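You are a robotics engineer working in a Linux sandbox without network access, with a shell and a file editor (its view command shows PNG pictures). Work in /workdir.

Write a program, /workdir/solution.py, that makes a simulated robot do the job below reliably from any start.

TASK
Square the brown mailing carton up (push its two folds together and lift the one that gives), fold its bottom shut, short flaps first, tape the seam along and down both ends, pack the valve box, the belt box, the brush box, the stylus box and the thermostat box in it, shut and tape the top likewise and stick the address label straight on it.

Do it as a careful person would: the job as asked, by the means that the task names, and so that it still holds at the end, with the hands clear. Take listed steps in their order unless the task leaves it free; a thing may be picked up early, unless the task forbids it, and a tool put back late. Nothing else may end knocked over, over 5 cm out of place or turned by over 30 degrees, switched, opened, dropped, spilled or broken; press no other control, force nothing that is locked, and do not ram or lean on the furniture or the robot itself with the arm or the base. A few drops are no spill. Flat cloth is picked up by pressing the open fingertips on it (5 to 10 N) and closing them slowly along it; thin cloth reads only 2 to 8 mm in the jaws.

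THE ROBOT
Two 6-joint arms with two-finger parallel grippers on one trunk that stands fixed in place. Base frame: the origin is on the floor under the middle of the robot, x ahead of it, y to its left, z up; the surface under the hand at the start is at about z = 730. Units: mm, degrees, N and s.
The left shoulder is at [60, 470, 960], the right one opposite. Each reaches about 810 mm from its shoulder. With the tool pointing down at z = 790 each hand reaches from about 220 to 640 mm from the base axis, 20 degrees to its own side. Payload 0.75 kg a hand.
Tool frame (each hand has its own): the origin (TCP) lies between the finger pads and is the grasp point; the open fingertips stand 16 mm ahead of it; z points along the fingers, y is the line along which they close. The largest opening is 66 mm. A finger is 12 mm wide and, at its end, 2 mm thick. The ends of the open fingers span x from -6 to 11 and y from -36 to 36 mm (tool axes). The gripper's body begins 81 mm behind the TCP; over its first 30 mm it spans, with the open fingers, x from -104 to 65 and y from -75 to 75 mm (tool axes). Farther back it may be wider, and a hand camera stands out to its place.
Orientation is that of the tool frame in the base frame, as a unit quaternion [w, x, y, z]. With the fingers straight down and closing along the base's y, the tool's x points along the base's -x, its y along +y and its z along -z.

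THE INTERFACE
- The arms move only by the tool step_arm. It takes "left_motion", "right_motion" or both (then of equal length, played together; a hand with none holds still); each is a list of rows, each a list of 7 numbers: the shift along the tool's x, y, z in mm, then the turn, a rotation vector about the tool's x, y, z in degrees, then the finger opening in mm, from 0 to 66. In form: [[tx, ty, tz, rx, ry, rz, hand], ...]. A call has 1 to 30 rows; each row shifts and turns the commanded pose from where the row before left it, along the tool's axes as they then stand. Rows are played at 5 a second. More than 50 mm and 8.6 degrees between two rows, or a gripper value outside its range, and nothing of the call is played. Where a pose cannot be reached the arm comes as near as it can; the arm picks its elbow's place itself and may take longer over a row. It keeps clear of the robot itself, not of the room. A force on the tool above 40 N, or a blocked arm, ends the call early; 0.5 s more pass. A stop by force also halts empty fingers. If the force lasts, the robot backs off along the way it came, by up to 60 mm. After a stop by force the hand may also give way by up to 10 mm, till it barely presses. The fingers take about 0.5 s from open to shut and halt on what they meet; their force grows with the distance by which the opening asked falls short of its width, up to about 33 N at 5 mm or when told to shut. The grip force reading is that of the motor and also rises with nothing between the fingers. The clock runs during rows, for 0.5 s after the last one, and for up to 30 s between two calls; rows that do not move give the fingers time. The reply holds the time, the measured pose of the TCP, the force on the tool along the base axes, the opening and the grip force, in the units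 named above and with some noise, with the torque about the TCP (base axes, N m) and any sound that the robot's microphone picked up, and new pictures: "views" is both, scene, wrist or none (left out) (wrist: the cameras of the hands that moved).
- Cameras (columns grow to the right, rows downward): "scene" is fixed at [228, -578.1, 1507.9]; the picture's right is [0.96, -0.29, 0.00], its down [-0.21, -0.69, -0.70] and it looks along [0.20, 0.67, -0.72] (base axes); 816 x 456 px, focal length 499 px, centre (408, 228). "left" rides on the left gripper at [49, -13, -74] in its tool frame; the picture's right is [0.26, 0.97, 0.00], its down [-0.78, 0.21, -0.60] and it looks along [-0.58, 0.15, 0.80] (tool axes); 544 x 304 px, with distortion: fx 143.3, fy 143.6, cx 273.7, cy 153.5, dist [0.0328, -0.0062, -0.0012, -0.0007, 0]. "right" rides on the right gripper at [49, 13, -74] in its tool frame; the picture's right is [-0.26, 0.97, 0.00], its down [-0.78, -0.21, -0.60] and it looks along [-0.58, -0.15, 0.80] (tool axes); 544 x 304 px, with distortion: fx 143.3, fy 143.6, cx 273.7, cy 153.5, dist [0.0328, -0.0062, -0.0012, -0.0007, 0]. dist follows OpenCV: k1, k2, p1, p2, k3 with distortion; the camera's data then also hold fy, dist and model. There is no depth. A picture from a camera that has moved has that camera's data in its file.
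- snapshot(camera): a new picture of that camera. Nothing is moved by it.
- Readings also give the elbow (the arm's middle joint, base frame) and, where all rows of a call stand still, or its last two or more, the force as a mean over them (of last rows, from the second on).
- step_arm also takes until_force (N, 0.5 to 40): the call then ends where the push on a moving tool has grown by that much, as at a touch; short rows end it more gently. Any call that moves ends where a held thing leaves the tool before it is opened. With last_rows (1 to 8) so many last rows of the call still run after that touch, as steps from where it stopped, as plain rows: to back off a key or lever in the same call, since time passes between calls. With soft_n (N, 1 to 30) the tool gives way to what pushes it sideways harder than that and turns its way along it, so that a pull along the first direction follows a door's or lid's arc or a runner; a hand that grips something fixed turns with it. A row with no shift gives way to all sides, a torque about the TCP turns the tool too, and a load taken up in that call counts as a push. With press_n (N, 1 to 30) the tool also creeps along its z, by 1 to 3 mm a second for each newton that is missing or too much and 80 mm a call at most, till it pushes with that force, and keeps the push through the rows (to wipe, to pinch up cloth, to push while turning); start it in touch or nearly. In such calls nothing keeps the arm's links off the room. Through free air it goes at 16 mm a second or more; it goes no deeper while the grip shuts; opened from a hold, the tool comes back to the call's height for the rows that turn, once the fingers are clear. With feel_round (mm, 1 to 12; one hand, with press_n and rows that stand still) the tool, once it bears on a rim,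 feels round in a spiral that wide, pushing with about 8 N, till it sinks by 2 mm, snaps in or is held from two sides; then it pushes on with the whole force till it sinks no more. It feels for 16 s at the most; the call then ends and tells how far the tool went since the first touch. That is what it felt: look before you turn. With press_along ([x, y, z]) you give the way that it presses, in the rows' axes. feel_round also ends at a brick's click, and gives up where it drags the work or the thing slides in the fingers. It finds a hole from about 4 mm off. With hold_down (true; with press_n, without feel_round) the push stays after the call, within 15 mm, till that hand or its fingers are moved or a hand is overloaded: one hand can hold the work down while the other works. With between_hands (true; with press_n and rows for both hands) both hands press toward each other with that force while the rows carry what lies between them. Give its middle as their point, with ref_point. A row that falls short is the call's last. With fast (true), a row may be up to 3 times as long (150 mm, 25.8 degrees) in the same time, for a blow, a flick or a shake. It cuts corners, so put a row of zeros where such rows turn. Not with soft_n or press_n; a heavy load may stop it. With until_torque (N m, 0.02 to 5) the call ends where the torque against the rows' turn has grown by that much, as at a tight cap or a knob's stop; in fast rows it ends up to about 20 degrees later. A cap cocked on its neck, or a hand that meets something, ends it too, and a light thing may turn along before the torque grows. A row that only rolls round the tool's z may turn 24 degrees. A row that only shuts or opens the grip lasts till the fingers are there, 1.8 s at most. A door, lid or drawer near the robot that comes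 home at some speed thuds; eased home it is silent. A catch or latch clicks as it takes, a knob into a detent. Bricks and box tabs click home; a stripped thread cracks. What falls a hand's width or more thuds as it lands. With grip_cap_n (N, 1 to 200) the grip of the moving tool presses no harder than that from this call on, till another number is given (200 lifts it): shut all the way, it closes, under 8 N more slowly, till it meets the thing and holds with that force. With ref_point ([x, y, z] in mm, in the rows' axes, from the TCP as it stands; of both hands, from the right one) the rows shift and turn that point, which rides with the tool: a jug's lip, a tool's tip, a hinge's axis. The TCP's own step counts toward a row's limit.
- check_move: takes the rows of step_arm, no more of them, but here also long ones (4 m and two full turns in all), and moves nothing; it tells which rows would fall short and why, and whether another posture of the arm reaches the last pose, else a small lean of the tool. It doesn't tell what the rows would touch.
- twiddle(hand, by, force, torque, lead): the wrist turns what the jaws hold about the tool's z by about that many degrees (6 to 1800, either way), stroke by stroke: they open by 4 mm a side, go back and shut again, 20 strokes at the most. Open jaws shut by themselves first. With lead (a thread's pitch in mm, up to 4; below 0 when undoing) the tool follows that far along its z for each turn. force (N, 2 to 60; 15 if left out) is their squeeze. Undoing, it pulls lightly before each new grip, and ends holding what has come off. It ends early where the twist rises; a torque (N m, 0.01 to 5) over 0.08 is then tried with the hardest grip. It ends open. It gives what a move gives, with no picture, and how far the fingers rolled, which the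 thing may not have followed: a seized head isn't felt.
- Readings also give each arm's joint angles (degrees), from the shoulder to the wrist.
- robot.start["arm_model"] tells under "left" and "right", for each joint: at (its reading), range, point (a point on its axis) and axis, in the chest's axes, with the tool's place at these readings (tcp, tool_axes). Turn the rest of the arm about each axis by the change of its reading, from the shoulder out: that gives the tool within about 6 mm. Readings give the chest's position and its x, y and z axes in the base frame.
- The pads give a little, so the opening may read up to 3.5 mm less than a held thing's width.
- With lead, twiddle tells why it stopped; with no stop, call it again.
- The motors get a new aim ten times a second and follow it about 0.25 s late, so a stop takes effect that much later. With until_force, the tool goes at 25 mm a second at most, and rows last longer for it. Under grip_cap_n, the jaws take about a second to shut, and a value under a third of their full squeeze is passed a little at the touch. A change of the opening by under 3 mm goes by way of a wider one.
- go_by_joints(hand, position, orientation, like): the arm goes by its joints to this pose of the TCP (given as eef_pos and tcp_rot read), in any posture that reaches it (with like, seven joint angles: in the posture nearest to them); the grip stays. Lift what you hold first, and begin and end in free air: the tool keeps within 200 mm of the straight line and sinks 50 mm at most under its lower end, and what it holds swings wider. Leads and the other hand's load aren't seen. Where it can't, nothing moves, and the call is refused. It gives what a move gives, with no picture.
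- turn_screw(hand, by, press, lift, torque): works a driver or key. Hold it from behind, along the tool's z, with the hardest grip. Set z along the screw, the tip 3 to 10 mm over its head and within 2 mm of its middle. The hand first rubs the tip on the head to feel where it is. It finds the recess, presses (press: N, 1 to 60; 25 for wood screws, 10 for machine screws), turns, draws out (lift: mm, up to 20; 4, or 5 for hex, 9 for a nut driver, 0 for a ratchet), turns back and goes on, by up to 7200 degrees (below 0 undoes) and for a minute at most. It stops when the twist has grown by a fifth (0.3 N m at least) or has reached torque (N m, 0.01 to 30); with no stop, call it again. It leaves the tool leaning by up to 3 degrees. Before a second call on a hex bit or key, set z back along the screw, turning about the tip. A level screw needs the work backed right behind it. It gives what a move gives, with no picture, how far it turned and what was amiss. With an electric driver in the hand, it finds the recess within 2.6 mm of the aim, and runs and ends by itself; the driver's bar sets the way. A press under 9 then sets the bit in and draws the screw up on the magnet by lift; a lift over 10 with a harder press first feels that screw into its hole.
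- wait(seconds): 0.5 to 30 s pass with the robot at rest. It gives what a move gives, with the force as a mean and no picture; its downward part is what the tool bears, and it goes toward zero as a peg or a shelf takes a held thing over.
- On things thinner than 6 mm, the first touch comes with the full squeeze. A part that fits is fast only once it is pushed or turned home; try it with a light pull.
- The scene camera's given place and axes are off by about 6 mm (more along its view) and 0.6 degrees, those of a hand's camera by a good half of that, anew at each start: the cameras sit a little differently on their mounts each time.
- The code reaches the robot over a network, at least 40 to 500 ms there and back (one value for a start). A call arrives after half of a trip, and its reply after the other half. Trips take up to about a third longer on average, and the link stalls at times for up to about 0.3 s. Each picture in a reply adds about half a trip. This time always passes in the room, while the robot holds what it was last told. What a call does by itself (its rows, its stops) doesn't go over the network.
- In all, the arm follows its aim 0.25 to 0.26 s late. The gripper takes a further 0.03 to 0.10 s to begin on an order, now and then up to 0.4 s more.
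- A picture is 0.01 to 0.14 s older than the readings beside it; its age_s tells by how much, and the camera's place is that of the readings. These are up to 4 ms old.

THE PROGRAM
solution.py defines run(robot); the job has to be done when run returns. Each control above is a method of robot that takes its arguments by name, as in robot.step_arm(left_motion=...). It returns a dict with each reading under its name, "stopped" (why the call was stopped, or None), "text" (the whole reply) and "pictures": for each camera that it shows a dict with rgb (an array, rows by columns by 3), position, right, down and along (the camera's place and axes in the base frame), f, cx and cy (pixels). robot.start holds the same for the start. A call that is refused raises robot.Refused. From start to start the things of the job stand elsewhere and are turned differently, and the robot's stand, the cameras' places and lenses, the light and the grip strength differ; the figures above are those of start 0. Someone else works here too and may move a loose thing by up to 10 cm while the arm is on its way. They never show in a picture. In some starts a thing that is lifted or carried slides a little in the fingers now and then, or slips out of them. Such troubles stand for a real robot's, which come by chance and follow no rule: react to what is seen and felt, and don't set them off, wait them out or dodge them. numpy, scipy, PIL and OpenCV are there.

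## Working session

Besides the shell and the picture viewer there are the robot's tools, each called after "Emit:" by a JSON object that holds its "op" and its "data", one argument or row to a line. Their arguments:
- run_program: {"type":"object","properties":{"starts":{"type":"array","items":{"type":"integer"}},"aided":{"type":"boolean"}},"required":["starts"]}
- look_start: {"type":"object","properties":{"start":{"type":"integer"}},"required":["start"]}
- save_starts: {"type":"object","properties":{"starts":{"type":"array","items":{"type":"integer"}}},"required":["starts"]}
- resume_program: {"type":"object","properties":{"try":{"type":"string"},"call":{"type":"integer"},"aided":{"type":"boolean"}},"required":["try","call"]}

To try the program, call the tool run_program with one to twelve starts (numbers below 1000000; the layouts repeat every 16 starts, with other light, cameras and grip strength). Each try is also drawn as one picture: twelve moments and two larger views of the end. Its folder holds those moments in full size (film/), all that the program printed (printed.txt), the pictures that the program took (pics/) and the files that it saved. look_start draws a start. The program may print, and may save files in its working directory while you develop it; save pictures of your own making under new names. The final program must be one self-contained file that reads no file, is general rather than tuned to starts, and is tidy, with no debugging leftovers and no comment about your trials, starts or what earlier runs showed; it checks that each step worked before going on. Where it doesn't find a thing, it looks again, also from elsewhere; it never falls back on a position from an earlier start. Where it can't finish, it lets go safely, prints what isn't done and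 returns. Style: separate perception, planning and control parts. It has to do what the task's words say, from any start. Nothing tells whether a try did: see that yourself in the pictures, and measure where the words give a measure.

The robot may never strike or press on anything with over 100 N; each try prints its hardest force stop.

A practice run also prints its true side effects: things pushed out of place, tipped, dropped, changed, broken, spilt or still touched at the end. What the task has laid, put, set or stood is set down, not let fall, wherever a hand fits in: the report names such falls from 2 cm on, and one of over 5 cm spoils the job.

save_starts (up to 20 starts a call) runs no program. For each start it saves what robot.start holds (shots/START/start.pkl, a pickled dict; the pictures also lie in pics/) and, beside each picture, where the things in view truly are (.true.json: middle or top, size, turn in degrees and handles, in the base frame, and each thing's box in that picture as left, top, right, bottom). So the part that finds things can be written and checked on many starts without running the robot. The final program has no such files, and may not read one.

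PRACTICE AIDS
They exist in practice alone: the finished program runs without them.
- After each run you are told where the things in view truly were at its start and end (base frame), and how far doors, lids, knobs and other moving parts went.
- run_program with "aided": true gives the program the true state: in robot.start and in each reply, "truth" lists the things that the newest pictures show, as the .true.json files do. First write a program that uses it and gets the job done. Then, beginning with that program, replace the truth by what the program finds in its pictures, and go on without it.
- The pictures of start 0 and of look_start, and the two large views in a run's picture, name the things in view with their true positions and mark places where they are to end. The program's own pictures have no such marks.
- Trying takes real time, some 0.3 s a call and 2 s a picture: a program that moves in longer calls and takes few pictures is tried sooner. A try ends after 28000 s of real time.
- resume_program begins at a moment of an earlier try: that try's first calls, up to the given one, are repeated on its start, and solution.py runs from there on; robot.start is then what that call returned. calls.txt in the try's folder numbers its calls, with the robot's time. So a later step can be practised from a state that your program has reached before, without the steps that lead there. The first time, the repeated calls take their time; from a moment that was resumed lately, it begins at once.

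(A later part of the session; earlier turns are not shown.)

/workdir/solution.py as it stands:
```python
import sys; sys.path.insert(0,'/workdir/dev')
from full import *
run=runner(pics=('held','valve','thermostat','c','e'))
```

```bash
cd /workdir; cat src/e_job.py; cat dev/full.py dev/exp.py
```

```text
# ======================================================================================
# The job: each step looks, acts and checks; one that fails is begun again from a new look
# ======================================================================================

# Joint angles (left, right) from which the hand cameras see the whole table, spread so that they show the joints' offsets.
SURVEY = [((-9, 11, 129, 89, -40, -38), (53, -3, 123, 52, 31, 21)), ((-7, 15, 105, -28, 72, -33), (61, 16, 99, -17, 64, -82)),
          ((-69, 8, 108, 20, 47, -105), (40, 38, 59, 9, 109, 12)), ((-65, 2, 128, 62, 40, 90), (45, -1, 111, -11, 95, 73)),
          ((-58, 18, 99, 16, 106, 66), (19, 2, 135, -84, -27, 46)), ((-40, 29, 77, -17, 68, 136), (3, 12, 107, 20, 68, 58)),
          ((-25, 0, 100, 0, 80, 0), (5, 0, 100, 0, 80, 0))]
VIEWPOINTS = [(0, 320, 57), (20, 280, 68), (-15, 360, 50)]      # aside, distance, pitch
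END_ON = [(35, 270, 45), (25, 300, 52), (40, 240, 45)]
RAISED = dict(left=0, right=0, near=0, far=0)


class Displaced(Trouble):
    """A thing is no longer where it was seen."""


class Job:
    def __init__(self, robot):
        self.body = Body(robot)
        self.eyes = Eyes(self.body)
        self.room = Room({})
        self.moves = Moves(self.body, self.room)
        self.carton, self.form, self.views = None, {}, []

    # ---- looking ----

    def survey(self):
        body, views = self.body, []
        for hand in SIDE:
            body.anchor(hand)
        for shift in np.zeros(6), vec(6, -6, 0, 0, 8, 15):
            for left, right in SURVEY:
                body.swing(0, left=left + shift, right=right + shift)
                body.wait(0.5)
                views += self.eyes.shoot('left', 'right')
            body.swing(**PARK)
            views += self.eyes.shoot('scene')
            things = self.eyes.calibrate(views)
            if things:
                break
        else:
            raise Trouble('not all things of the job are to be seen')
        for hand in SIDE:
            body.arms[hand].offset = self.eyes.rigs[hand][:6].copy()
            body.anchor(hand)
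        self.room.things, self.carton = things, things[FLAT]

    def expect(self, place=None, **angles):
        """Notes where the carton should be now, and which of its angles should have changed."""
        self.carton, self.form = place or self.carton, {**self.form, **angles}
        shape = carton_shape(self.form)
        self.room.carton = (self.carton, shape.low, shape.high)

    def see_carton(self, place=None, viewpoints=VIEWPOINTS, hands=tuple(HANDS), **angles):
        """Finds the carton, from ever new viewpoints, and gives the angles that it is seen to have."""
        self.expect(place, **angles)
        height = self.room.carton[2][2]
        for k, viewpoint in enumerate(viewpoints):
            self.moves.gaze(*viewpoint, **{hand: self.carton.point(60 * HANDS[hand], 0, 0.6 * height) for hand in hands})
            self.views = self.eyes.shoot(*HANDS)
            seen = self.eyes.carton([view for view in self.views if view.camera in hands], self.form, self.carton, 60 + 50 * k, 20 + 12 * k)
            if seen:
                self.expect(seen[0], **{k: v for k, v in seen[1].items() if k == 'skew'})
                return seen[1]
        raise Trouble('the carton is not to be seen as it should be')

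    def see(self, hand, shape, reach=120, turn=45):
        """Finds a thing anew with one hand's camera."""
        guess = self.room.things[shape]
        for viewpoint in VIEWPOINTS:
            self.moves.gaze(*viewpoint, **{hand: guess.origin})
            place = self.eyes.find(self.eyes.shoot(hand), shape, guess, reach, turn)
            if place:
                self.room.things[shape] = place
                return place
        raise Trouble('it is not to be seen')

    def last_look(self, shape, place, *cameras):
        """Just before a first touch: the thing's place as seen from close by, if it still is about where it was."""
        seen = self.eyes.confirm(self.eyes.shoot(*cameras), shape, place)
        if seen is None:
            raise Displaced('it has been moved')
        return seen

    @property
    def rim(self):
        return self.carton.shifted(0, 0, self.form['rim'])

    @property
    def upright(self):
        return self.form['rim'] == FOOT_RIM

    # ---- the steps ----

    def square(self):
        def check():
            self.last_look(FLAT, self.carton, 'left', 'right')

        self.see_carton()
        spot = self.room.choose(SQUARING)
        for _ in range(3):
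            if self.room.shortfall(SQUARING, self.carton, spot) < 11:
                break
            self.moves.slide_flat(self.carton, spot, check)
            self.see_carton(spot)
        if self.room.shortfall(SQUARING, self.carton, spot) > 18:
            raise Trouble('the flat carton does not come to a free place')
        self.moves.square_up(self.carton, check)
        self.see_carton(self.carton.shifted(-110, 0, 0), skew=0)

    def stand(self):
        goal = self.room.choose(PACKING)
        self.moves.stand_on_head(self.carton, goal)
        self.see_carton(goal, rim=HEAD_RIM, skew=0, **RAISED)

    def bring(self, station):
        """Moves the standing carton to where the next work can be done. A tube with no flap folded is limp and is spared that."""
        goal, limp = self.room.choose(station), not self.upright and self.form['left'] == 0
        for slack in 10, 15, 25:
            if self.room.shortfall(station, self.carton, goal) < slack + 15 * limp:
                return
            self.moves.carry(self.carton, goal, self.upright)
            self.see_carton(goal, skew=0)
        raise Trouble('the carton does not come to its place')

    def flare(self):
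        self.bring(PACKING)
        angle = 95 if self.upright else 62
        self.moves.flare_long_flaps(self.rim, angle)
        self.see_carton(near=-0.55 * angle, far=-0.55 * angle)

    def fold_short(self):
        self.bring(PACKING)
        self.moves.fold_short_flaps(self.rim, self.upright)
        self.see_carton(left=90, right=90)

    def fold_long(self):
        self.bring(PACKING)
        self.moves.fold_long_flaps(self.rim, self.upright)
        self.see_carton(near=51, far=51)

    def tape(self):
        self.bring(TAPING)
        self.moves.hold_shut(self.rim)
        self.moves.mark('held')
        self.expect(near=90, far=90)
        self.moves.gaze(*VIEWPOINTS[0], right=self.carton.point(60, 0, 0.6 * self.form['rim']))
        self.eyes.carton(self.eyes.shoot('right'), self.form, self.carton, 20, 10)
        gun = self.see('right', GUN)
        self.moves.take_gun(gun, lambda: self.last_look(GUN, gun, 'right'))
        whole = self.moves.tape(self.rim)
        print('tape whole', whole)
        self.moves.park('left')
        self.moves.put_gun_back()
        self.see_carton(viewpoints=END_ON)
        print('taped', self.eyes.taped(self.views, self.rim))

    def turn_over(self):
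        goal = self.room.choose(PACKING)
        self.moves.turn_over(self.carton, goal)
        self.see_carton(goal, rim=FOOT_RIM, skew=0, **RAISED)

    def pack(self, name):
        shape, size = BOX_SHAPES[name], BOXES[name]
        self.bring(PACKING)
        box = self.see('left', shape)
        width = self.moves.pick(name, box, size, lambda place: self.last_look(shape, place, 'left'))
        if not -4.5 < width - size[1] < 2:
            raise Trouble('the box is not in the fingers')
        del self.room.things[shape]
        self.moves.stow(name, size, self.carton)

    def label(self):
        def spot():
            self.see_carton(hands=['left'])
            return self.rim.shifted(0, -41, 1.5)

        self.bring(PACKING)
        label = self.see('right', LABEL)
        self.moves.take_label(label, lambda: self.eyes.confirm(self.eyes.shoot('right'), LABEL, label))
        self.moves.lay_label(self.rim.shifted(0, -41, 1.5), spot)
        self.see_carton()
        self.moves.rub_label(self.rim.shifted(0, -41, 1.5))
        self.see_carton()

    def steps(self):
        def shutting(side):
            return [(f'fold the short {side} flaps', self.fold_short), (f'fold the long {side} flaps', self.fold_long),
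                    (f'tape the {side}', self.tape)]

        return [('find the things', self.survey), ('square the carton up', self.square), ('stand it on its top flaps', self.stand),
                ('spread the long bottom flaps', self.flare), *shutting('bottom'),
                ('turn the carton over', self.turn_over), ('spread the long top flaps', self.flare),
                *((f'pack the {name} box', lambda name=name: self.pack(name)) for name in BOXES),
                ('look', self.see_carton), *shutting('top'), ('stick the label on', self.label), ('clear the hands', self.moves.park)]

    # ---- running the steps ----

    def attempt(self, name, step, tries=3):
        for left in range(tries, 0, -1):
            try:
                return step()
            except (Trouble, self.body.robot.Refused) as trouble:
                print(f'Trouble with "{name}": {trouble}')
                self.moves.withdraw()
                if left == 1 or not isinstance(trouble, Displaced):
                    raise
"""Runs the job with logging, overlays and checkpoints."""
import sys; sys.path.insert(0,'/workdir/dev')
from data import *
import exp, io, time
SH={'FLAT':FLAT,'TABLE':TABLE,'BOARD':BOARD,'LABEL':LABEL,'GUN':GUN,**BOX_SHAPES}; SN={id(v):k for k,v in SH.items()}
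fmt=lambda p:'none' if p is None else f'({p.origin[0]:.0f},{p.origin[1]:.0f},{p.yaw:.1f})'
class P(pickle.Pickler):
    def persistent_id(s,o): return SN.get(id(o)) or ('robot' if isinstance(o,Tap) else None)
class U(pickle.Unpickler):
    def persistent_load(s,k): return SH.get(k) or s.tap
    def find_class(s,m,n): return getattr(exp,n) if m=='exp' else super().find_class(m,n)
TAP=[None]
def angles():
    d={t['name'][21:].replace(' flap','').replace(' bottom','B').replace(' top','T').replace(' wall','W').replace('left','l').replace('right','r').replace('front','f').replace('back','b'):round(t['now']) for t in TAP[0].now if 'now' in t}
    return ' '.join(f'{k}={d[k]}' for k in sorted(d,key=lambda k:k[::-1]))
def true_of(shape):
    T=TAP[0].truth; n=SN.get(id(shape))
    try:
        if n=='FLAT': return flat_truth(T)
        if n: t=T[{'LABEL':'address label','GUN':'red tape gun'}.get(n,n+' box')]; return Place(t['centre'],t['yaw'])
        t=T['brown mailing carton']; c=V(*t['centre'])
        if c[2]>750: c+=heading(t['yaw']+90)*(81.5 if c[2]>830 else -81.5)
        return Place(c,t['yaw'])
    except KeyError: return None
def true_carton(T):
    n='brown mailing carton'; g=lambda k:T.get(n+' '+k,{}).get('now',np.nan); t=T[n]; c=V(*t['centre']); lw=g('left wall')
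    if c[2]<750: return Place(V(*(c+80*cos_sin(lw)[0]*heading(t['yaw']))[:2],730),t['yaw']),dict(skew=90-lw)
    head=c[2]>830; s=1 if head else -1; c=c+81.5*heading(t['yaw']+s*lw); k='bottom' if head else 'top'
    return Place(V(*c[:2],730),t['yaw']),dict(skew=s*(90-lw),left=g(f'left {k} flap'),right=g(f'right {k} flap'),near=g(f"{'front' if head else 'back'} {k} flap"),far=g(f"{'back' if head else 'front'} {k} flap"))
def overlay(views,things):
    ims=[cv2.resize(draw(v,things),(544,304),interpolation=cv2.INTER_AREA) for v in views]; cv2.imwrite(f'o{TAP[0].n:03d}.jpg',np.hstack(ims))
_match=Eyes.match
def match(views,shape,guess,*a):
    r=_match(views,shape,guess,*a)
    if len(views)<6:
        if id(shape) in SN: print(f'  {TAP[0].n} see {SN[id(shape)]} {fmt(r[0])} {r[1]:.2f} {r[2]} guess {fmt(guess)} true {fmt(true_of(shape))}')
        overlay(views,{shape:r[0]})
    return r
Eyes.match=staticmethod(match)
_carton=Eyes.carton
def carton(s,views,form,guess,*a):
    r=_carton(s,views,form,guess,*a)
    if form:
        try: p,tf=true_carton(TAP[0].truth); t=f'true {fmt(p)} '+' '.join(f'{v:.0f}' for v in tf.values())
        except Exception: t=''
        if r: sh=carton_shape(r[1]); overlay(views,{sh:r[0]}); print(f'  {TAP[0].n} carton {fmt(r[0])}',*[round(r[1][k]) for k in SPREADS if k in form],'%.2f %d'%agreement(views,sh,r[0]),'guess',fmt(guess),t)
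        else: print(f'  {TAP[0].n} carton NOT FOUND',t)
    return r
Eyes.carton=carton
_shoot=Eyes.shoot
def shoot(s,*c):
    vs=_shoot(s,*c)
    for v in vs: v.raw=v.rgb.astype(np.uint8)
    return vs
Eyes.shoot=shoot
PICS=set()
def mark(s,name):
    b=s.body; o=[]
    if name in PICS: r=b.robot.snapshot(camera='scene'); cv2.imwrite(f'v{b.robot.n:03d}_scene{name}.png',r['pictures']['scene']['rgb'][...,::-1]); o=[angles()]
    if len(name)<15:
        for h in SIDE: a=b.aim(h); w=b.where(h,a.at); o+=[h[0],'dp',(w.p-a.p).round(),'F',b.force(h).round(),b.width(h)]
    print(' ',b.robot.n,'--',name,*o)
Moves.mark=mark
def runner(state=None,until=None,pics=(),extra=None):
    def run(robot):
        tap=TAP[0]=Tap(robot); PICS.update(pics); out=sys.stdout; sys.stdout=open('dev.txt','w',buffering=1); first=0
        if state:
            u=U(open(glob.glob(f'/workdir/runs/{state[0]}*/ck_{state[1]}.pkl')[0],'rb')); u.tap=tap; job,tap.n,first=u.load()
        else: job=Job(tap)
        try:
            for k,(name,step) in enumerate(extra(job) if extra else job.steps()[:until]):
                if k<first and not extra: continue
                print(f'STEP {k} {name} call {tap.n} t={job.body.reply["clock"]:.0f}')
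                r=job.body.reply; job.body.reply={k:v for k,v in r.items() if k!='pictures'}; P(open(f'ck_{k}.pkl','wb')).dump((job,tap.n,k))
                job.attempt(name,step)
            print('DONE',tap.n,job.body.reply['clock']); print('DONE',file=out)
        except Exception as e:
            print('FAILED',repr(e),[f'{f.name}:{f.lineno}' for f in traceback.extract_tb(e.__traceback__)[1:]]); print('FAILED',name,repr(e),file=out)
        finally: pickle.dump(tap.log,open('log.pkl','wb')); sys.stdout=out
    return run
"""Development harness: loads the parts in src/ and adds logging, checkpoints and truth printing."""
import glob, pickle, copy, os, traceback
for _f in sorted(glob.glob('/workdir/src/*.py')): exec(compile(open(_f).read(),_f,'exec'))
np.set_printoptions(precision=1, suppress=True, linewidth=200)
V=vec
CAL={0:{'left':V(1.1,.3,-.8,-2.6,1.9,-.2, 0,-.2,0,-.1,-1.1,2.2),'right':V(.4,.7,-.7,-.6,.4,-1.1, 0,.4,0,.7,.6,-1.4)},
     3:{'left':V(2.2,-.2,-.2,-5.1,1.2,-1.5, .2,.2,0,-3.5,2.3,1.2),'right':V(-1,.1,-.2,2.8,1.5,-.2, .2,0,0,-.6,.2,-2.4)}}
class Tap:
    """Counts and logs the calls."""
    def __init__(s,robot,n=0): s.robot=robot; s.n=n; s.start=robot.start; s.Refused=robot.Refused; s.log=[dict(robot.start,n=n)]; s.truth={}; s.see(robot.start)
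    def see(s,r):
        s.now=r.get('truth',[])
        for t in s.now: s.truth[t['name']]=t
    def __getattr__(s,k):
        f=getattr(s.robot,k)
        def g(**kw):
            r=f(**kw); s.n+=1; s.log.append(dict(r,n=s.n,call=k,kw=kw)); s.see(r); return r
        return g
class Dev(Body):
    def __init__(s,robot,cal=None,state=None):
        Body.__init__(s,Tap(robot))
        if state:
            d=pickle.load(open(glob.glob(f'/workdir/runs/{state[0]}*/ck_{state[1]}.pkl')[0],'rb'))
            s.arms,s.robot.n,s.reply,s.mem=d['arms'],d['n'],d['reply'],d['mem']
        else:
            s.mem={}
            for h in SIDE:
                if cal is not None: s.arms[h].offset=CAL[cal][h][:6]
                s.anchor(h)
    def ck(s,name):
        pickle.dump(dict(arms=s.arms,n=s.robot.n,reply={k:v for k,v in s.reply.items() if k!='pictures'},mem=s.mem),open(f'ck_{name}.pkl','wb')); print('checkpoint',name,'call',s.robot.n)
    def pic(s,c,name=''):
        r=s.robot.snapshot(camera=c); cv2.imwrite(f'v{s.robot.n:03d}_{c}{name}.png',r['pictures'][c]['rgb'][...,::-1]); return r
    def show(s,*hands,tag=''):
        o=[]
        for h in hands:
            a=s.aim(h); w=s.where(h,a.at); o+=[h[0],'p',w.p,'dp',w.p-a.p,'dR',rotvec(w.R@a.R.T).round(),'F',s.force(h).round(),'w',s.width(h)]
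        print(s.robot.n,tag,*o)
    def thing(s,name):
        for k,t in s.robot.truth.items():
            if k.endswith(name): return t
    def angles(s):
        d={t['name'][21:].replace(' flap','').replace(' bottom','B').replace(' top','T').replace(' wall','W'):round(t['now'],1) for t in s.robot.now if 'now' in t}
        c=[t for t in s.robot.now if t['name'].endswith('carton')]
        print('    ',' '.join(f'{k}={d[k]:g}' for k in sorted(d,key=lambda k:k[::-1])))
def experiment(cal=None,state=None):
    def deco(f):
        def run(robot):
            b=Dev(robot,cal,state)
            try: f(b)
            except Trouble as e: print('TROUBLE',e); print(''.join(traceback.format_tb(e.__traceback__)[1:2])); b.pic('scene')
            finally: pickle.dump(b.robot.log,open('log.pkl','wb'))
        return run
    return deco
HAND=np.array([(x,y,z) for x in(-15,15) for y in(-75,0,75) for z in(-81,-111)]+[(x,y,z) for x in(-104,-60) for y in(-21,21) for z in(-92,-128)]+[(65,y,z) for y in(-25,25) for z in(-66,-111)]+[(x,y,z) for x,y in((40,0),(-40,0),(0,40),(0,-40)) for z in(-140,-200,-235)],float)
def boxdist(P,lo,hi):
    d=np.maximum(lo-P,P-hi); return np.where(d.max(1)>0,np.linalg.norm(np.maximum(d,0),axis=1),d.max(1)).min()
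class Dry(Dev):
    """Kinematics only: prints the joint angles and clearances of each move."""
    feeder=V(559,-280,0); quiet=False
    def __init__(s,state=None):
        if state: d=pickle.load(open(glob.glob(f'/workdir/runs/{state[0]}*/ck_{state[1]}.pkl')[0],'rb')); s.arms,s.mem,s.reply=d['arms'],d['mem'],d['reply']
        else:
            s.arms={h:Arm(h) for h in SIDE}; s.mem={}
            for h,a in s.arms.items(): a.q=PARK[h]; a.aim=Way(*forward(h,a.q))
        s.robot=s; s.n=0; s.t=0; s.sounds=[]
    def play(s,steps,still=0,**o):
        n=max(map(len,steps.values())); s.t+=n/5+.7; pts={}
        for h,a in s.arms.items():
            Q=[q for q,_ in steps.get(h,[(a.q,0)])]; Q+=Q[-1:]*(n-len(Q)); pts[h]=np.array([p+HAND@R.T for p,R in (forward(h,q) for q in Q)])
        gap=min(np.linalg.norm(l[:,None]-r[None],axis=2).min() for l,r in zip(pts['left'],pts['right']))
        fr=[f for f in traceback.extract_stack() if f.filename.endswith(('d_job.py','solution.py')) and f.name not in('both','enter','approach','park')][-1]
        for h,st in steps.items():
            a=s.arms[h]; Q=np.array([a.q]+[q for q,_ in st]); a.q,a.aim=st[-1]; P=pts[h].reshape(-1,3)
            c=dict(table=P[:,2].min()-730,slab=boxdist(P,V(-400,-700,0),V(170,700,833)),feeder=boxdist(P,s.feeder+V(-60,-62,0),s.feeder+V(85,62,805)),hands=gap)
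            w=[f'{k}={v:.0f}' for k,v in c.items() if v<(20 if k!='hands' else 33)]
            if Q[:,2].min()<50: w+=[f'q3={Q[:,2].min():.0f}']
            if np.abs(Q[:,4]).min()<12 and traceback.extract_stack()[-2].name!='swing': w+=['q5~0']
            if np.abs(Q[:,[3,5]]).max()>165: w+=['limit']
            if np.abs(np.diff(Q,axis=0)).max()>14: w+=[f'step={np.abs(np.diff(Q,axis=0)).max():.0f}']
            if w or not s.quiet: print(fr.name[:12],fr.lineno,h[0],len(st),a.q.round(),*w)
    def joints(s,h): return s.arms[h].q
    def wait(s,seconds): s.t+=seconds
    def pic(s,*a): pass
    def ck(s,*a): pass
    def show(s,*a,**k): pass
    def angles(s): pass
    def thing(s,n): pass
_experiment=experiment
def experiment(cal=None,state=None):
    def deco(f):
        if f.__module__=='__main__': f(Dry(state))
        return _experiment(cal,state)(f)
    return deco
def gunpose(b,C,G):
    t=b.thing('gun'); d=G.T@(V(*t['handles'][0])-V(*t['centre'])); c=G.T@(V(*t['centre'])-C)
    L=np.degrees(np.arctan2(-d[0],d[2]))-10.6; co,s=cos_sin(L)
    heard=[l for r in b.robot.log[getattr(b,'_h',0):] for l in r.get('text','').split('\n') if l.startswith('heard')]
    b._h=len(b.robot.log); print('     gun roller',V(c[0]+141*s-48*co,c[1]-1.5*d[1],c[2]-141*co-48*s),'lean',round(L,1),heard)
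Dev.gunpose=gunpose; Dry.gunpose=lambda *a:None
def true_place(b,z,guess):
    if isinstance(b,Dry): return Place(V(*guess[:2],z),guess[2])
    b.pic('scene'); t=b.thing('carton'); c=V(*t['centre']); c+=heading(t['yaw']+90)*(81.5 if c[2]>830 else -81.5); print('   carton',c[:2],t['yaw'],end=''); b.angles()
    return Place(V(*c[:2],z),t['yaw'])
def job(b):
    j=Moves(b); j.__dict__.update(b.mem)
    def mark(name): print('--',name); b.pic('scene',name); b.angles(); b.show('left','right')
    j.mark=mark; return j
def save(j,name):
    j.body.mem={k:v for k,v in j.__dict__.items() if k not in('body','eyes','mark')}; j.body.ck(name)
at=lambda p,z:Place(V(p[0],p[1],z),p[2])
Dry.quiet=True
Dry.snapshot=lambda *a,**k:None
```

```bash
cd /workdir; cat src/c1_vision.py src/c2_eyes.py
```

```text
# ======================================================================================
# Perception, part 1: solid models of the things are fitted to their outlines in the pictures
# ======================================================================================

TABLE_Z = 730.0
TABLE_CHROMA = vec(-0.275, -0.09)
# Colours in the plane of (log red / green, log blue / green): hue, its leeway, least and greatest saturation.
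PAINTS = {'table': (-162, 32, 0.13, 0.45), 'card': (-62, 30, 0.14, 0.52), 'red': (-5, 24, 0.4, 9), 'blue': (135, 30, 0.3, 9),
          'green': (-150, 28, 0.4, 9), 'yellow': (-85, 11, 0.4, 9), 'orange': (-58, 15, 0.55, 9)}
FINGER = np.array([(x, y, z) for z, xs, ys in ((17, (-6, 11), (0, 3)), (-30, (-12, 18), (0, 18)), (-45, (-12, 26), (0, 25)),
                                               (-78, (-20, 26), (0, 22))) for x in xs for y in ys], float)
RIG_SPREAD = {'left': [4] * 6 + [0.35] * 3 + [3] * 3, 'right': [4] * 6 + [0.35] * 3 + [3] * 3, 'scene': [0.6] * 3 + [7] * 3}


def sample(image, pixels):
    """The image's values at an array of pixel places; zero outside it."""
    flat = pixels.reshape(-1, 2).astype(np.float32)
    padded = np.resize(flat, (-(-len(flat) // 1024), 1024, 2))
    values = cv2.remap(image, padded, None, cv2.INTER_LINEAR)
    return values.reshape(-1, *image.shape[2:])[:len(flat)].reshape(*pixels.shape[:-1], *image.shape[2:])


class View:
    """One picture and its camera. A `rig` corrects the joint readings and the camera's mount."""

    def __init__(self, camera, picture, reply):
        self.camera, self.cast, self.table = camera, np.zeros(2), None
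        self.rgb = cv2.GaussianBlur(picture['rgb'].astype(np.float32), (0, 0), 0.7)
        self.focal, self.centre = vec(picture['f'], picture.get('fy', picture['f'])), vec(picture['cx'], picture['cy'])
        self.lens = picture.get('dist', np.zeros(5))
        self.mount = vec(*picture['position']), np.array([picture['right'], picture['down'], picture['along']]).T
        if camera in SIDE:
            self.q, self.opening = read_joints(reply, camera), reply[camera + '_grip_width']
            tcp, R = forward(camera, self.q)
            self.mount = (self.mount[0] - tcp) @ R, R.T @ self.mount[1]
        self.adjust(np.zeros(12))

    def adjust(self, rig):
        """Sets the camera's pose, and masks the hand's own fingers."""
        self.pose, self.maps, self.clear = self.pose_with(rig), {}, np.ones(self.rgb.shape[:2], np.float32)
        if self.camera in SIDE:
            tcp, tool = forward(self.camera, self.q + rig[:6])
            for side in (1, -1):
                finger = tcp + ((FINGER + self.opening / 2 * Y) * (1, side, 1)) @ tool.T
                cv2.fillConvexPoly(self.clear, cv2.convexHull(self.project(finger).astype(np.int32)), 0)
            self.clear = cv2.erode(self.clear, np.ones((9, 9), np.uint8))

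    def pose_with(self, rig):
        p, R = self.mount[0] + rig[-3:], rot(rig[-6:-3]) @ self.mount[1]
        if self.camera in SIDE:
            tcp, tool = forward(self.camera, self.q + rig[:6])
            return tcp + tool @ p, tool @ R
        return p, R

    def project(self, points, pose=None):
        p, R = pose or self.pose
        local = (points - p) @ R
        flat = local[..., :2] / np.maximum(local[..., 2:], 1e-3)
        x, y = np.moveaxis(np.clip(flat, -3, 3), -1, 0)
        k1, k2, p1, p2 = self.lens[:4]
        r2 = np.minimum(x * x + y * y, 6)
        scale = 1 + k1 * r2 + k2 * r2 * r2 + 2 * p1 * y + 2 * p2 * x
        return np.stack([x * scale + p2 * r2, y * scale + p1 * r2], -1) * self.focal + self.centre

    def over_table(self, points):
        """Whether the green table lies behind these points; the wooden floor has the carton's own colour."""
        if self.table is None:
            return np.ones(len(points), bool)
        eye = self.pose[0]
        u, v, _ = self.table.local(eye + (points - eye) * (eye[2] - TABLE_Z) / np.maximum(eye[2] - points[:, 2:], 1)).T
        return (u > 8) & (u < 440) & (v < -8) & (v > -1160)

    def rays(self, pixels):
        """The directions in which these pixels look."""
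        flat = bent = (pixels - self.centre) / self.focal
        for _ in range(4):
            r2 = np.minimum((flat ** 2).sum(-1, keepdims=True), 6)
            flat = bent / (1 + self.lens[0] * r2 + self.lens[1] * r2 * r2)
        return np.insert(flat, 2, 1, axis=-1) @ self.pose[1].T

    def chroma(self):
        level = np.log(self.rgb + 6)
        return level[..., [0, 2]] - level[..., [1]] - self.cast

    def paint(self, names):
        """A map that is 1 where the picture has one of these colours, -1 where it has another and 0 where it can't tell."""
        if names not in self.maps:
            a, b = np.moveaxis(self.chroma(), 2, 0)
            depth, margins = np.hypot(a, b), []
            for name in names.split():
                if name == 'white':
                    margins.append(np.minimum(0.14 - depth, (self.rgb[..., 1] - 95) / 400))
                else:
                    hue, leeway, least, most = PAINTS[name]
                    aside = depth * np.radians(leeway - np.abs(wrap(bearing((a, b)) - hue)))
                    margins.append(np.minimum.reduce([depth - least, most - depth, aside]))
            self.maps[names] = (np.clip(np.max(margins, 0) / 0.05, -1, 1) * self.clear).astype(np.float32)
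        return self.maps[names]


def colour_cast(views):
    """By how much one camera's pictures show the green table off its own colour."""
    chroma, centre = np.concatenate([view.chroma()[::3, ::3].reshape(-1, 2) for view in views]), TABLE_CHROMA
    for radius in (0.15, 0.1, 0.07, 0.07):
        centre = np.median(chroma[np.linalg.norm(chroma - centre, axis=1) < radius], axis=0)
    return centre - TABLE_CHROMA


def block(us, vs, zs):
    return np.array([(u, v, z) for u in us for v in vs for z in zs], float)


def wedge(vs, *ends):
    """A plate whose height changes along u; each end is (u, lower z, upper z)."""
    return np.vstack([block([u], vs, zs) for u, *zs in ends])


def drum(u, v, radius, zs):
    return np.array([vec(u, v, z) + radius * heading(angle) for angle in range(0, 360, 15) for z in zs])


class Shape:
    """A thing as convex solids of one colour."""

    def __init__(self, paint, solids, step=8.0):
        self.paint, self.step = paint, step
        self.solids = [ConvexHull(s) for s in solids]
        self.low, self.high = np.vstack(solids).min(0), np.vstack(solids).max(0)

    def hides(self, eye, points):
        """Whether the rays from the eye through these points meet the thing."""
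        met = np.zeros(len(points), bool)
        for hull in self.solids:
            slope, height = (points - eye) @ hull.equations[:, :3].T, hull.equations @ np.append(eye, 1)
            reach = -height / np.where(np.abs(slope) < 1e-9, 1e-9, slope)
            met |= np.where(slope < 0, reach, 0).max(1) < np.where(slope >= 0, reach, np.inf).min(1)
        return met

    def outline(self, eye, step):
        """Points on the outline as seen from the eye, with the outward direction and the edge's own."""
        rows = []
        for hull in self.solids:
            facing = hull.equations @ np.append(eye, 1) > 0
            for face, corner in zip(*np.nonzero(facing[:, None] & ~facing[hull.neighbors])):
                a, b = hull.points[np.delete(hull.simplices[face], corner)]
                out = unit(cross(b - a, a - eye))
                out *= np.sign(out @ (a - hull.points.mean(0)))
                count = round(np.linalg.norm(b - a) / step)
                rows += [(a + (b - a) * (i + 0.5) / count, out, unit(b - a)) for i in range(count)]
        rows = np.array(rows).reshape(-1, 3, 3)
        return rows[~self.hides(eye, rows[:, 0] + 0.3 * rows[:, 1]) & ~self.hides(eye, rows[:, 0] + 4 * rows[:, 1])]


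def search(views, shape, guess, reach, turn, step):
    """The place, on a grid about the guess, at which the shape's outline has its colour inside and not outside."""
    span = np.arange(-np.ceil(reach / step), np.ceil(reach / step) + 1) * step
    shifts = np.stack(np.meshgrid(span, span, [0.0]), -1).reshape(-1, 1, 3)
    radius = max(np.linalg.norm(hull.points[:, :2], axis=1).max() for hull in shape.solids)
    best = (-np.inf, guess)
    for yaw in guess.yaw + np.linspace(-turn, turn, 2 * int(np.ceil(np.radians(turn) * radius / step / 1.5)) + 1):
        place, score = Place(guess.origin, yaw), np.zeros(len(shifts))
        for view in views:
            rows = shape.outline(place.local(view.pose[0]), max(2.5 * step, shape.step)) @ place.R.T
            if len(rows):
                inside, outside = (sample(view.paint(shape.paint), view.project(place.origin + rows[:, 0] + way * rows[:, 1] + shifts))
                                   for way in (-step, step))
                score += (np.minimum(inside, -outside) + 0.25 * (inside - outside)).sum(1)
        best = max(best, (score.max(), Place(place.origin + shifts[score.argmax(), 0], yaw)), key=lambda b: b[0])
    return best[1]


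def edges(view, shape, place, window):
    """For the outline's points in view: the point, the pixel of the edge found near it, the normal, and whether one was."""
    rows = shape.outline(place.local(view.pose[0]), shape.step)
    points, out, along = np.moveaxis(rows @ place.R.T, 1, 0)
    pixels = view.project(place.origin + points)
    seen = sample(view.clear, pixels) > 0.99
    if not seen.any():
        return np.zeros((0, 3)), np.zeros((0, 2)), np.zeros((0, 2)), seen[seen]
    points, out, along, pixels = place.origin + points[seen], out[seen], along[seen], pixels[seen]
    normals = (view.project(points + along) - pixels) @ np.array([[0, 1], [-1, 0]])
    normals /= np.linalg.norm(normals, axis=1, keepdims=True) + 1e-9
    normals *= np.sign(((view.project(points + out) - pixels) * normals).sum(1, keepdims=True))
    steps = np.arange(-window - 3, window + 3.1, 0.5)
    line = pixels[:, None] + steps[:, None] * normals[:, None]
    colour, paint = sample(view.rgb, line), sample(view.paint(shape.paint), line)
    slope = np.linalg.norm(colour[:, 2:] - colour[:, :-2], axis=2)[:, 4:-4]
    fits = np.minimum(paint[:, :-10], -paint[:, 10:])
    peak = (slope[:, 1:-1] >= slope[:, :-2]) & (slope[:, 1:-1] > slope[:, 2:])
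    merit = peak * np.sqrt(slope[:, 1:-1]) * fits[:, 1:-1] / (1 + (steps[6:-6] / window) ** 2)
    row, k = np.arange(len(pixels)), merit.argmax(1) + 1
    before, top, after = slope[row, k - 1], slope[row, k], slope[row, k + 1]
    offset = steps[5:-5][k] + np.clip(0.25 * (before - after) / (before - 2 * top + after - 1e-6), -0.5, 0.5)
    return rows[seen, 0], pixels + offset[:, None] * normals, normals, (merit.max(1) > 0) & (fits[row, k] > 0.2)


def fit(views, things, windows, rigs=None):
    """Moves the places in `things`, a dict of shape: place, onto the pictures' edges; and the cameras' rigs too if given."""
    shapes, cameras = list(things), list(rigs or ())
    ends = np.cumsum([3 * len(shapes)] + [len(rigs[camera]) for camera in cameras])
    spread = np.concatenate([[60, 60, 20] * len(shapes)] + [RIG_SPREAD[camera] for camera in cameras])
    for window in windows:
        normal, pull = np.diag(spread ** -2.0), np.zeros(len(spread))
        pull[ends[0]:] = -np.concatenate([[]] + [rigs[camera] for camera in cameras]) / spread[ends[0]:] ** 2
        for view in views:
            nudged = [view.pose_with(rigs[view.camera] + 0.01 * e) for e in np.eye(len(rigs[view.camera]))] if rigs else []
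            for k, shape in enumerate(shapes):
                place = things[shape]
                local, pixels, normals, found = edges(view, shape, place, window)
                if not found.any():
                    continue
                arms, pixels, normals = local[found] @ place.R.T, pixels[found], normals[found]

                def miss(shift=0.0, pose=None):
                    return ((view.project(place.origin + arms + shift, pose) - pixels) * normals).sum(1)

                now, slopes = miss(), np.zeros((len(arms), len(spread)))
                for j, shift in enumerate((X, Y, np.radians(np.cross(Z, arms)))):
                    slopes[:, 3 * k + j] = (miss(0.01 * shift) - now) / 0.01
                for j, pose in enumerate(nudged):
                    slopes[:, ends[cameras.index(view.camera)] + j] = (miss(pose=pose) - now) / 0.01
                weight = 0.2 / (1 + (4 * now / max(window, 3)) ** 2)
                normal += slopes.T @ (weight[:, None] * slopes)
                pull -= slopes.T @ (weight * now)
        step = np.linalg.solve(normal, pull)
        for k, shape in enumerate(shapes):
            things[shape] = Place(things[shape].origin + (*step[3 * k:3 * k + 2], 0), things[shape].yaw + step[3 * k + 2])
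        for camera, start, end in zip(cameras, ends, ends[1:]):
            rigs[camera] += step[start:end]
        for view in views if rigs else ():
            view.pose = view.pose_with(rigs[view.camera])
    return np.sqrt(np.diag(np.linalg.inv(normal)))


def agreement(views, shape, place, window=2):
    """The share of the outline in view that lies on an edge of the right colour, and how many points do."""
    hits = total = 0
    for view in views:
        local, _, _, found = edges(view, shape, place, window)
        hits += found.sum()
        total += (found | view.over_table(place.origin + local @ place.R.T)).sum()
    return hits / max(total, 1), hits


def moulded(views, paint, make, place, form, spreads):
    """Fits a jointed thing's silhouette to the area that has its colour. `make(**form)` gives its solids, and `spreads` says
    how far each of the form's angles may be from the expected one. Gives the place and the form that fit best."""
    evidence = []
    for view in views:
        colour = view.paint(paint)[::2, ::2]
        pixels = 2 * np.indices(colour.shape)[::-1].reshape(2, -1).T
        telling = view.over_table(view.pose[0] + 100 * view.rays(pixels)).reshape(colour.shape)
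        evidence.append(np.where(telling, colour, np.minimum(colour, 0)))

    def unpack(x):
        return Place(place.origin + (*x[:2], 0), place.yaw + x[2]), {**form, **{k: form[k] + d for k, d in zip(spreads, x[3:])}}

    def score(x):
        at, angles = unpack(x)
        solids = [at.origin + (solid[:, None] + solid).reshape(-1, 3) / 2 @ at.R.T for solid in make(**angles)]
        total = -12 * np.abs(x[3:] / list(spreads.values())).sum()
        for view, colour in zip(views, evidence):
            mask = np.zeros(colour.shape, np.uint8)
            for solid in solids:
                cv2.fillConvexPoly(mask, cv2.convexHull((8 * view.project(solid)).astype(np.int32)), 1, shift=4)
            total += colour[cv2.erode(mask, np.ones((2, 2), np.uint8)) > 0].sum()
        return total

    x = np.zeros(3 + len(spreads))
    best, axes = score(x), np.diag([12, 12, 6, *(spread / 3 for spread in spreads.values())])
    for scale, leaps in (1, (1, -1, 2, -2, 3, -3)), (0.5, (1, -1)), (0.5, (1, -1, 3, -3, 5, -5)), (0.25, (1, -1)), (0.12, (1, -1)):
        for axis in [*axes, axes[2] + 6 * np.eye(len(x))[3], *axes[:4]]:
            tried = [x + scale * leap * axis for leap in leaps]
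            best, x = max([(best, x)] + [(score(t), t) for t in tried], key=lambda option: option[0])
    return unpack(x)
# ======================================================================================
# Perception, part 2: the things of the job. Their frames lie on the table unless told otherwise
# ======================================================================================

BOXES = {'valve': (104, 38, 38), 'belt': (84, 55, 24), 'brush': (66, 42, 28), 'stylus': (50, 36, 22), 'thermostat': (46, 46, 32)}
BOX_PAINTS = {'valve': 'red', 'belt': 'blue', 'brush': 'green', 'stylus': 'yellow', 'thermostat': 'orange'}
BOX_SHAPES = {name: Shape(BOX_PAINTS[name] + ' white', [block((-0.5, 0.5), (-0.5, 0.5), (0, 1)) * size], step=5)
              for name, size in BOXES.items()}

TABLE = Shape('table', [block((0, 700), (-1170, 0), (-0.2, 0))], step=16)
BOARD = Shape('card', [block((-100, 100), (-150, 150), (0, 9))])
LABEL = Shape('white', [block((-57, 57), (-38, 38), (0, 0.3))], step=6)
GUN = Shape('red orange', [drum(38, 11, 52, (4, 54)), block((-155, -25), (-28.5, -6.5), (14, 44))], step=6)
FLAT = Shape('card', [wedge((-50, 50), (-189.5, 0, 7), (190.5, 7, 12.5)), block((-186, 27), (-131, 131), (0, 3)),
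                      wedge((-128, 128), (-187, 4.5, 7.5), (-33, 9.5, 12.5)), block((-27, 187), (-131.5, 131.5), (9.5, 12.5)),
                      wedge((-128, 128), (33, 1, 4), (187, 6, 9))])

# The erected carton: u runs along its length from its left end to its right one. The rims are the long flaps' hinges.
HEAD_RIM, FOOT_RIM = 182.0, 103.0
CARTON_PAINT = 'card orange'
SPREADS = {'skew': 20, 'near': 90, 'far': 90}


def lying(skew):
    """The opened carton on its front wall, with the end walls leaning to the right by this angle."""
    c, s = cos_sin(skew)
    return [np.vstack([block((shift - 112, shift + 112), (-130, 130), [z]) for shift, z in ((-80 * s, 0), (80 * s, 3 + 163 * c))])]


def standing(rim, skew, left, right, near, far):
    """The carton on its top flaps or on its bottom. The upper flaps are at 0 degrees when upright and at 90 when shut."""
    c, s = cos_sin(skew)
    along, across = 113 * X, 83 * vec(s, c, 0)
    solids = [np.array([a * along + b * across + z * Z for a in (-1, 1) for b in (-1, 1) for z in (0, rim)])]
    for angle, middle, hinge in (left, -along, across), (right, along, across), (near, -across, along), (far, across, along):
        inward = unit(cross(Z, hinge)) * -np.sign(cross(Z, hinge) @ middle)
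        c, s = cos_sin(angle)
        solids.append(np.array([middle + rim * Z + a * hinge + b * (c * Z + s * inward) + t * (c * inward - s * Z)
                                for a in (-0.97, 0.97) for b in (0, 79) for t in (0, 3)]))
    return solids


def carton_solids(**form):
    return standing(**form) if 'rim' in form else lying(**form)


def carton_shape(form):
    """The carton's shape for its form: no entry when flat, only the skew when opened, and all angles when it stands."""
    return Shape(CARTON_PAINT, carton_solids(**form)) if form else FLAT


class Eyes:
    """Takes pictures, calibrates the arms and cameras on them, and finds things in them."""

    def __init__(self, body):
        self.body, self.table = body, None
        self.rigs = {camera: np.zeros(len(spread)) for camera, spread in RIG_SPREAD.items()}
        self.casts = {camera: np.zeros(2) for camera in RIG_SPREAD}

    def shoot(self, *cameras):
        views = [View(camera, self.body.robot.snapshot(camera=camera)['pictures'][camera], self.body.reply) for camera in cameras]
        return self.correct(views)

    def correct(self, views):
        for view in views:
            view.cast, view.table = self.casts[view.camera], self.table
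            view.adjust(self.rigs[view.camera])
        return views

    @staticmethod
    def match(views, shape, guess, reach=110, turn=35):
        """The best place for the shape near the guess, the share of its outline that fits there, and how many points do."""
        size = max(np.linalg.norm(hull.points[:, :2], axis=1).max() for hull in shape.solids)
        step, results = np.clip(size / 7, 7, 15), []
        for widely in False, True:
            start = search(views, shape, guess, reach, turn, step) if widely else guess
            things = {shape: search(views, shape, start, step, min(turn, np.degrees(3 * step / size)), step / 3)}
            fit(views, things, (6, 4, 3, 2))
            results.append((things[shape], *agreement(views, shape, things[shape])))
            if results[-1][1] > 0.75 and results[-1][2] > 25:
                break
        return max(results, key=lambda result: result[1] * result[2])

    def find(self, views, shape, guess, reach=110, turn=35, share=0.5):
        place, fitting, count = self.match(views, shape, guess, reach, turn)
        return place if fitting >= share and count >= 14 else None

    def carton(self, views, form, guess, reach, turn):
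        """The carton's place and angles, given those to be expected; None if the pictures don't show it so."""
        place = self.match(views, carton_shape(form), guess, reach, turn)[0]
        if form:
            place, form = moulded(views, CARTON_PAINT, carton_solids, place, form, {k: SPREADS[k] for k in SPREADS if k in form})
        shape = carton_shape(form)
        things = {shape: place}
        fit(views, things, (3, 2))
        fitting, count = agreement(views, shape, things[shape])
        return (things[shape], form) if fitting >= 0.55 and count >= 40 else None

    def confirm(self, views, shape, place):
        """The place refined on these pictures, or None if they show that the thing is not about there."""
        seen, fitting, count = self.match(views, shape, place, 12, 6)
        return seen if fitting >= 0.3 and seen.gap(place, shape.high[0]) < 14 else None

    @staticmethod
    def taped(views, rim):
        """The share of the seam, and of 35 mm down each end, that is seen to have the tape's deeper colour."""
        path = np.array([s for s in range(-148, 149, 4) if abs(abs(s) - 113.5) > 7], float)
        on_top = np.abs(path) < 113.5
        points = rim.origin + np.stack([path.clip(-113.5, 113.5), 0 * path, np.minimum(115 - np.abs(path), 1.5)], 1) @ rim.R.T
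        normals = np.where(on_top[:, None], Z, np.sign(path)[:, None] * rim.R[:, 0])
        seen, taped = np.zeros((2, len(path)), bool)
        for view in views:
            pixels, sight = view.project(points + np.multiply.outer([-50, 0, 50], rim.R[:, 1])[:, None]), view.pose[0] - points
            clear = (sample(view.clear, pixels[1]) > 0.99) & ((sight * normals).sum(1) > 0.2 * np.linalg.norm(sight, axis=1))
            near, middle, far = np.linalg.norm(sample(view.chroma().astype(np.float32), pixels), axis=2)
            seen |= clear
            taped |= clear & (middle > np.maximum(near, far) + 0.1)
        return taped.sum() / max(seen.sum(), 1)

    def calibrate(self, views):
        """Works out the joint offsets and camera mounts together with the places of all things. None if one is missing."""
        self.casts = {camera: colour_cast([view for view in views if view.camera == camera]) for camera in self.rigs}
        self.correct(views)
        left, right = ([view for view in views if view.camera == hand] for hand in SIDE)
        things = {FLAT: search(views, FLAT, Place((400, -40, TABLE_Z), -92), 160, 45, 22),
                  TABLE: search(views, TABLE, Place((240, 567, TABLE_Z), 0), 130, 0, 20)}
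        fit(views, things, (20, 16, 12, 8, 6, 4), self.rigs)
        self.correct(views)
        table = things[TABLE]
        things[LABEL] = self.find(right, LABEL, table.shifted(340, -840, 75), 130, 45, 0.4)
        things[GUN] = self.find(right, GUN, table.shifted(220, -990, 0), 140, 60, 0.4)
        for shape in BOX_SHAPES.values():
            things[shape] = self.find(left, shape, table.shifted(210, -200, 9), 190, 90, 0.4)
        if None in things.values():
            return None
        middle = np.mean([things[shape].point(0, 0, -9) for shape in BOX_SHAPES.values()], axis=0)
        things[BOARD] = self.match(views, BOARD, Place(middle, things[BOX_SHAPES['valve']].yaw + 90), 25, 10)[0]
        fit(views, things, (5, 3, 2, 2), self.rigs)
        self.table = things[TABLE]
        self.correct(views)
        return things if min(agreement(side, FLAT, things[FLAT])[0] for side in (left, right)) > 0.5 else None
```

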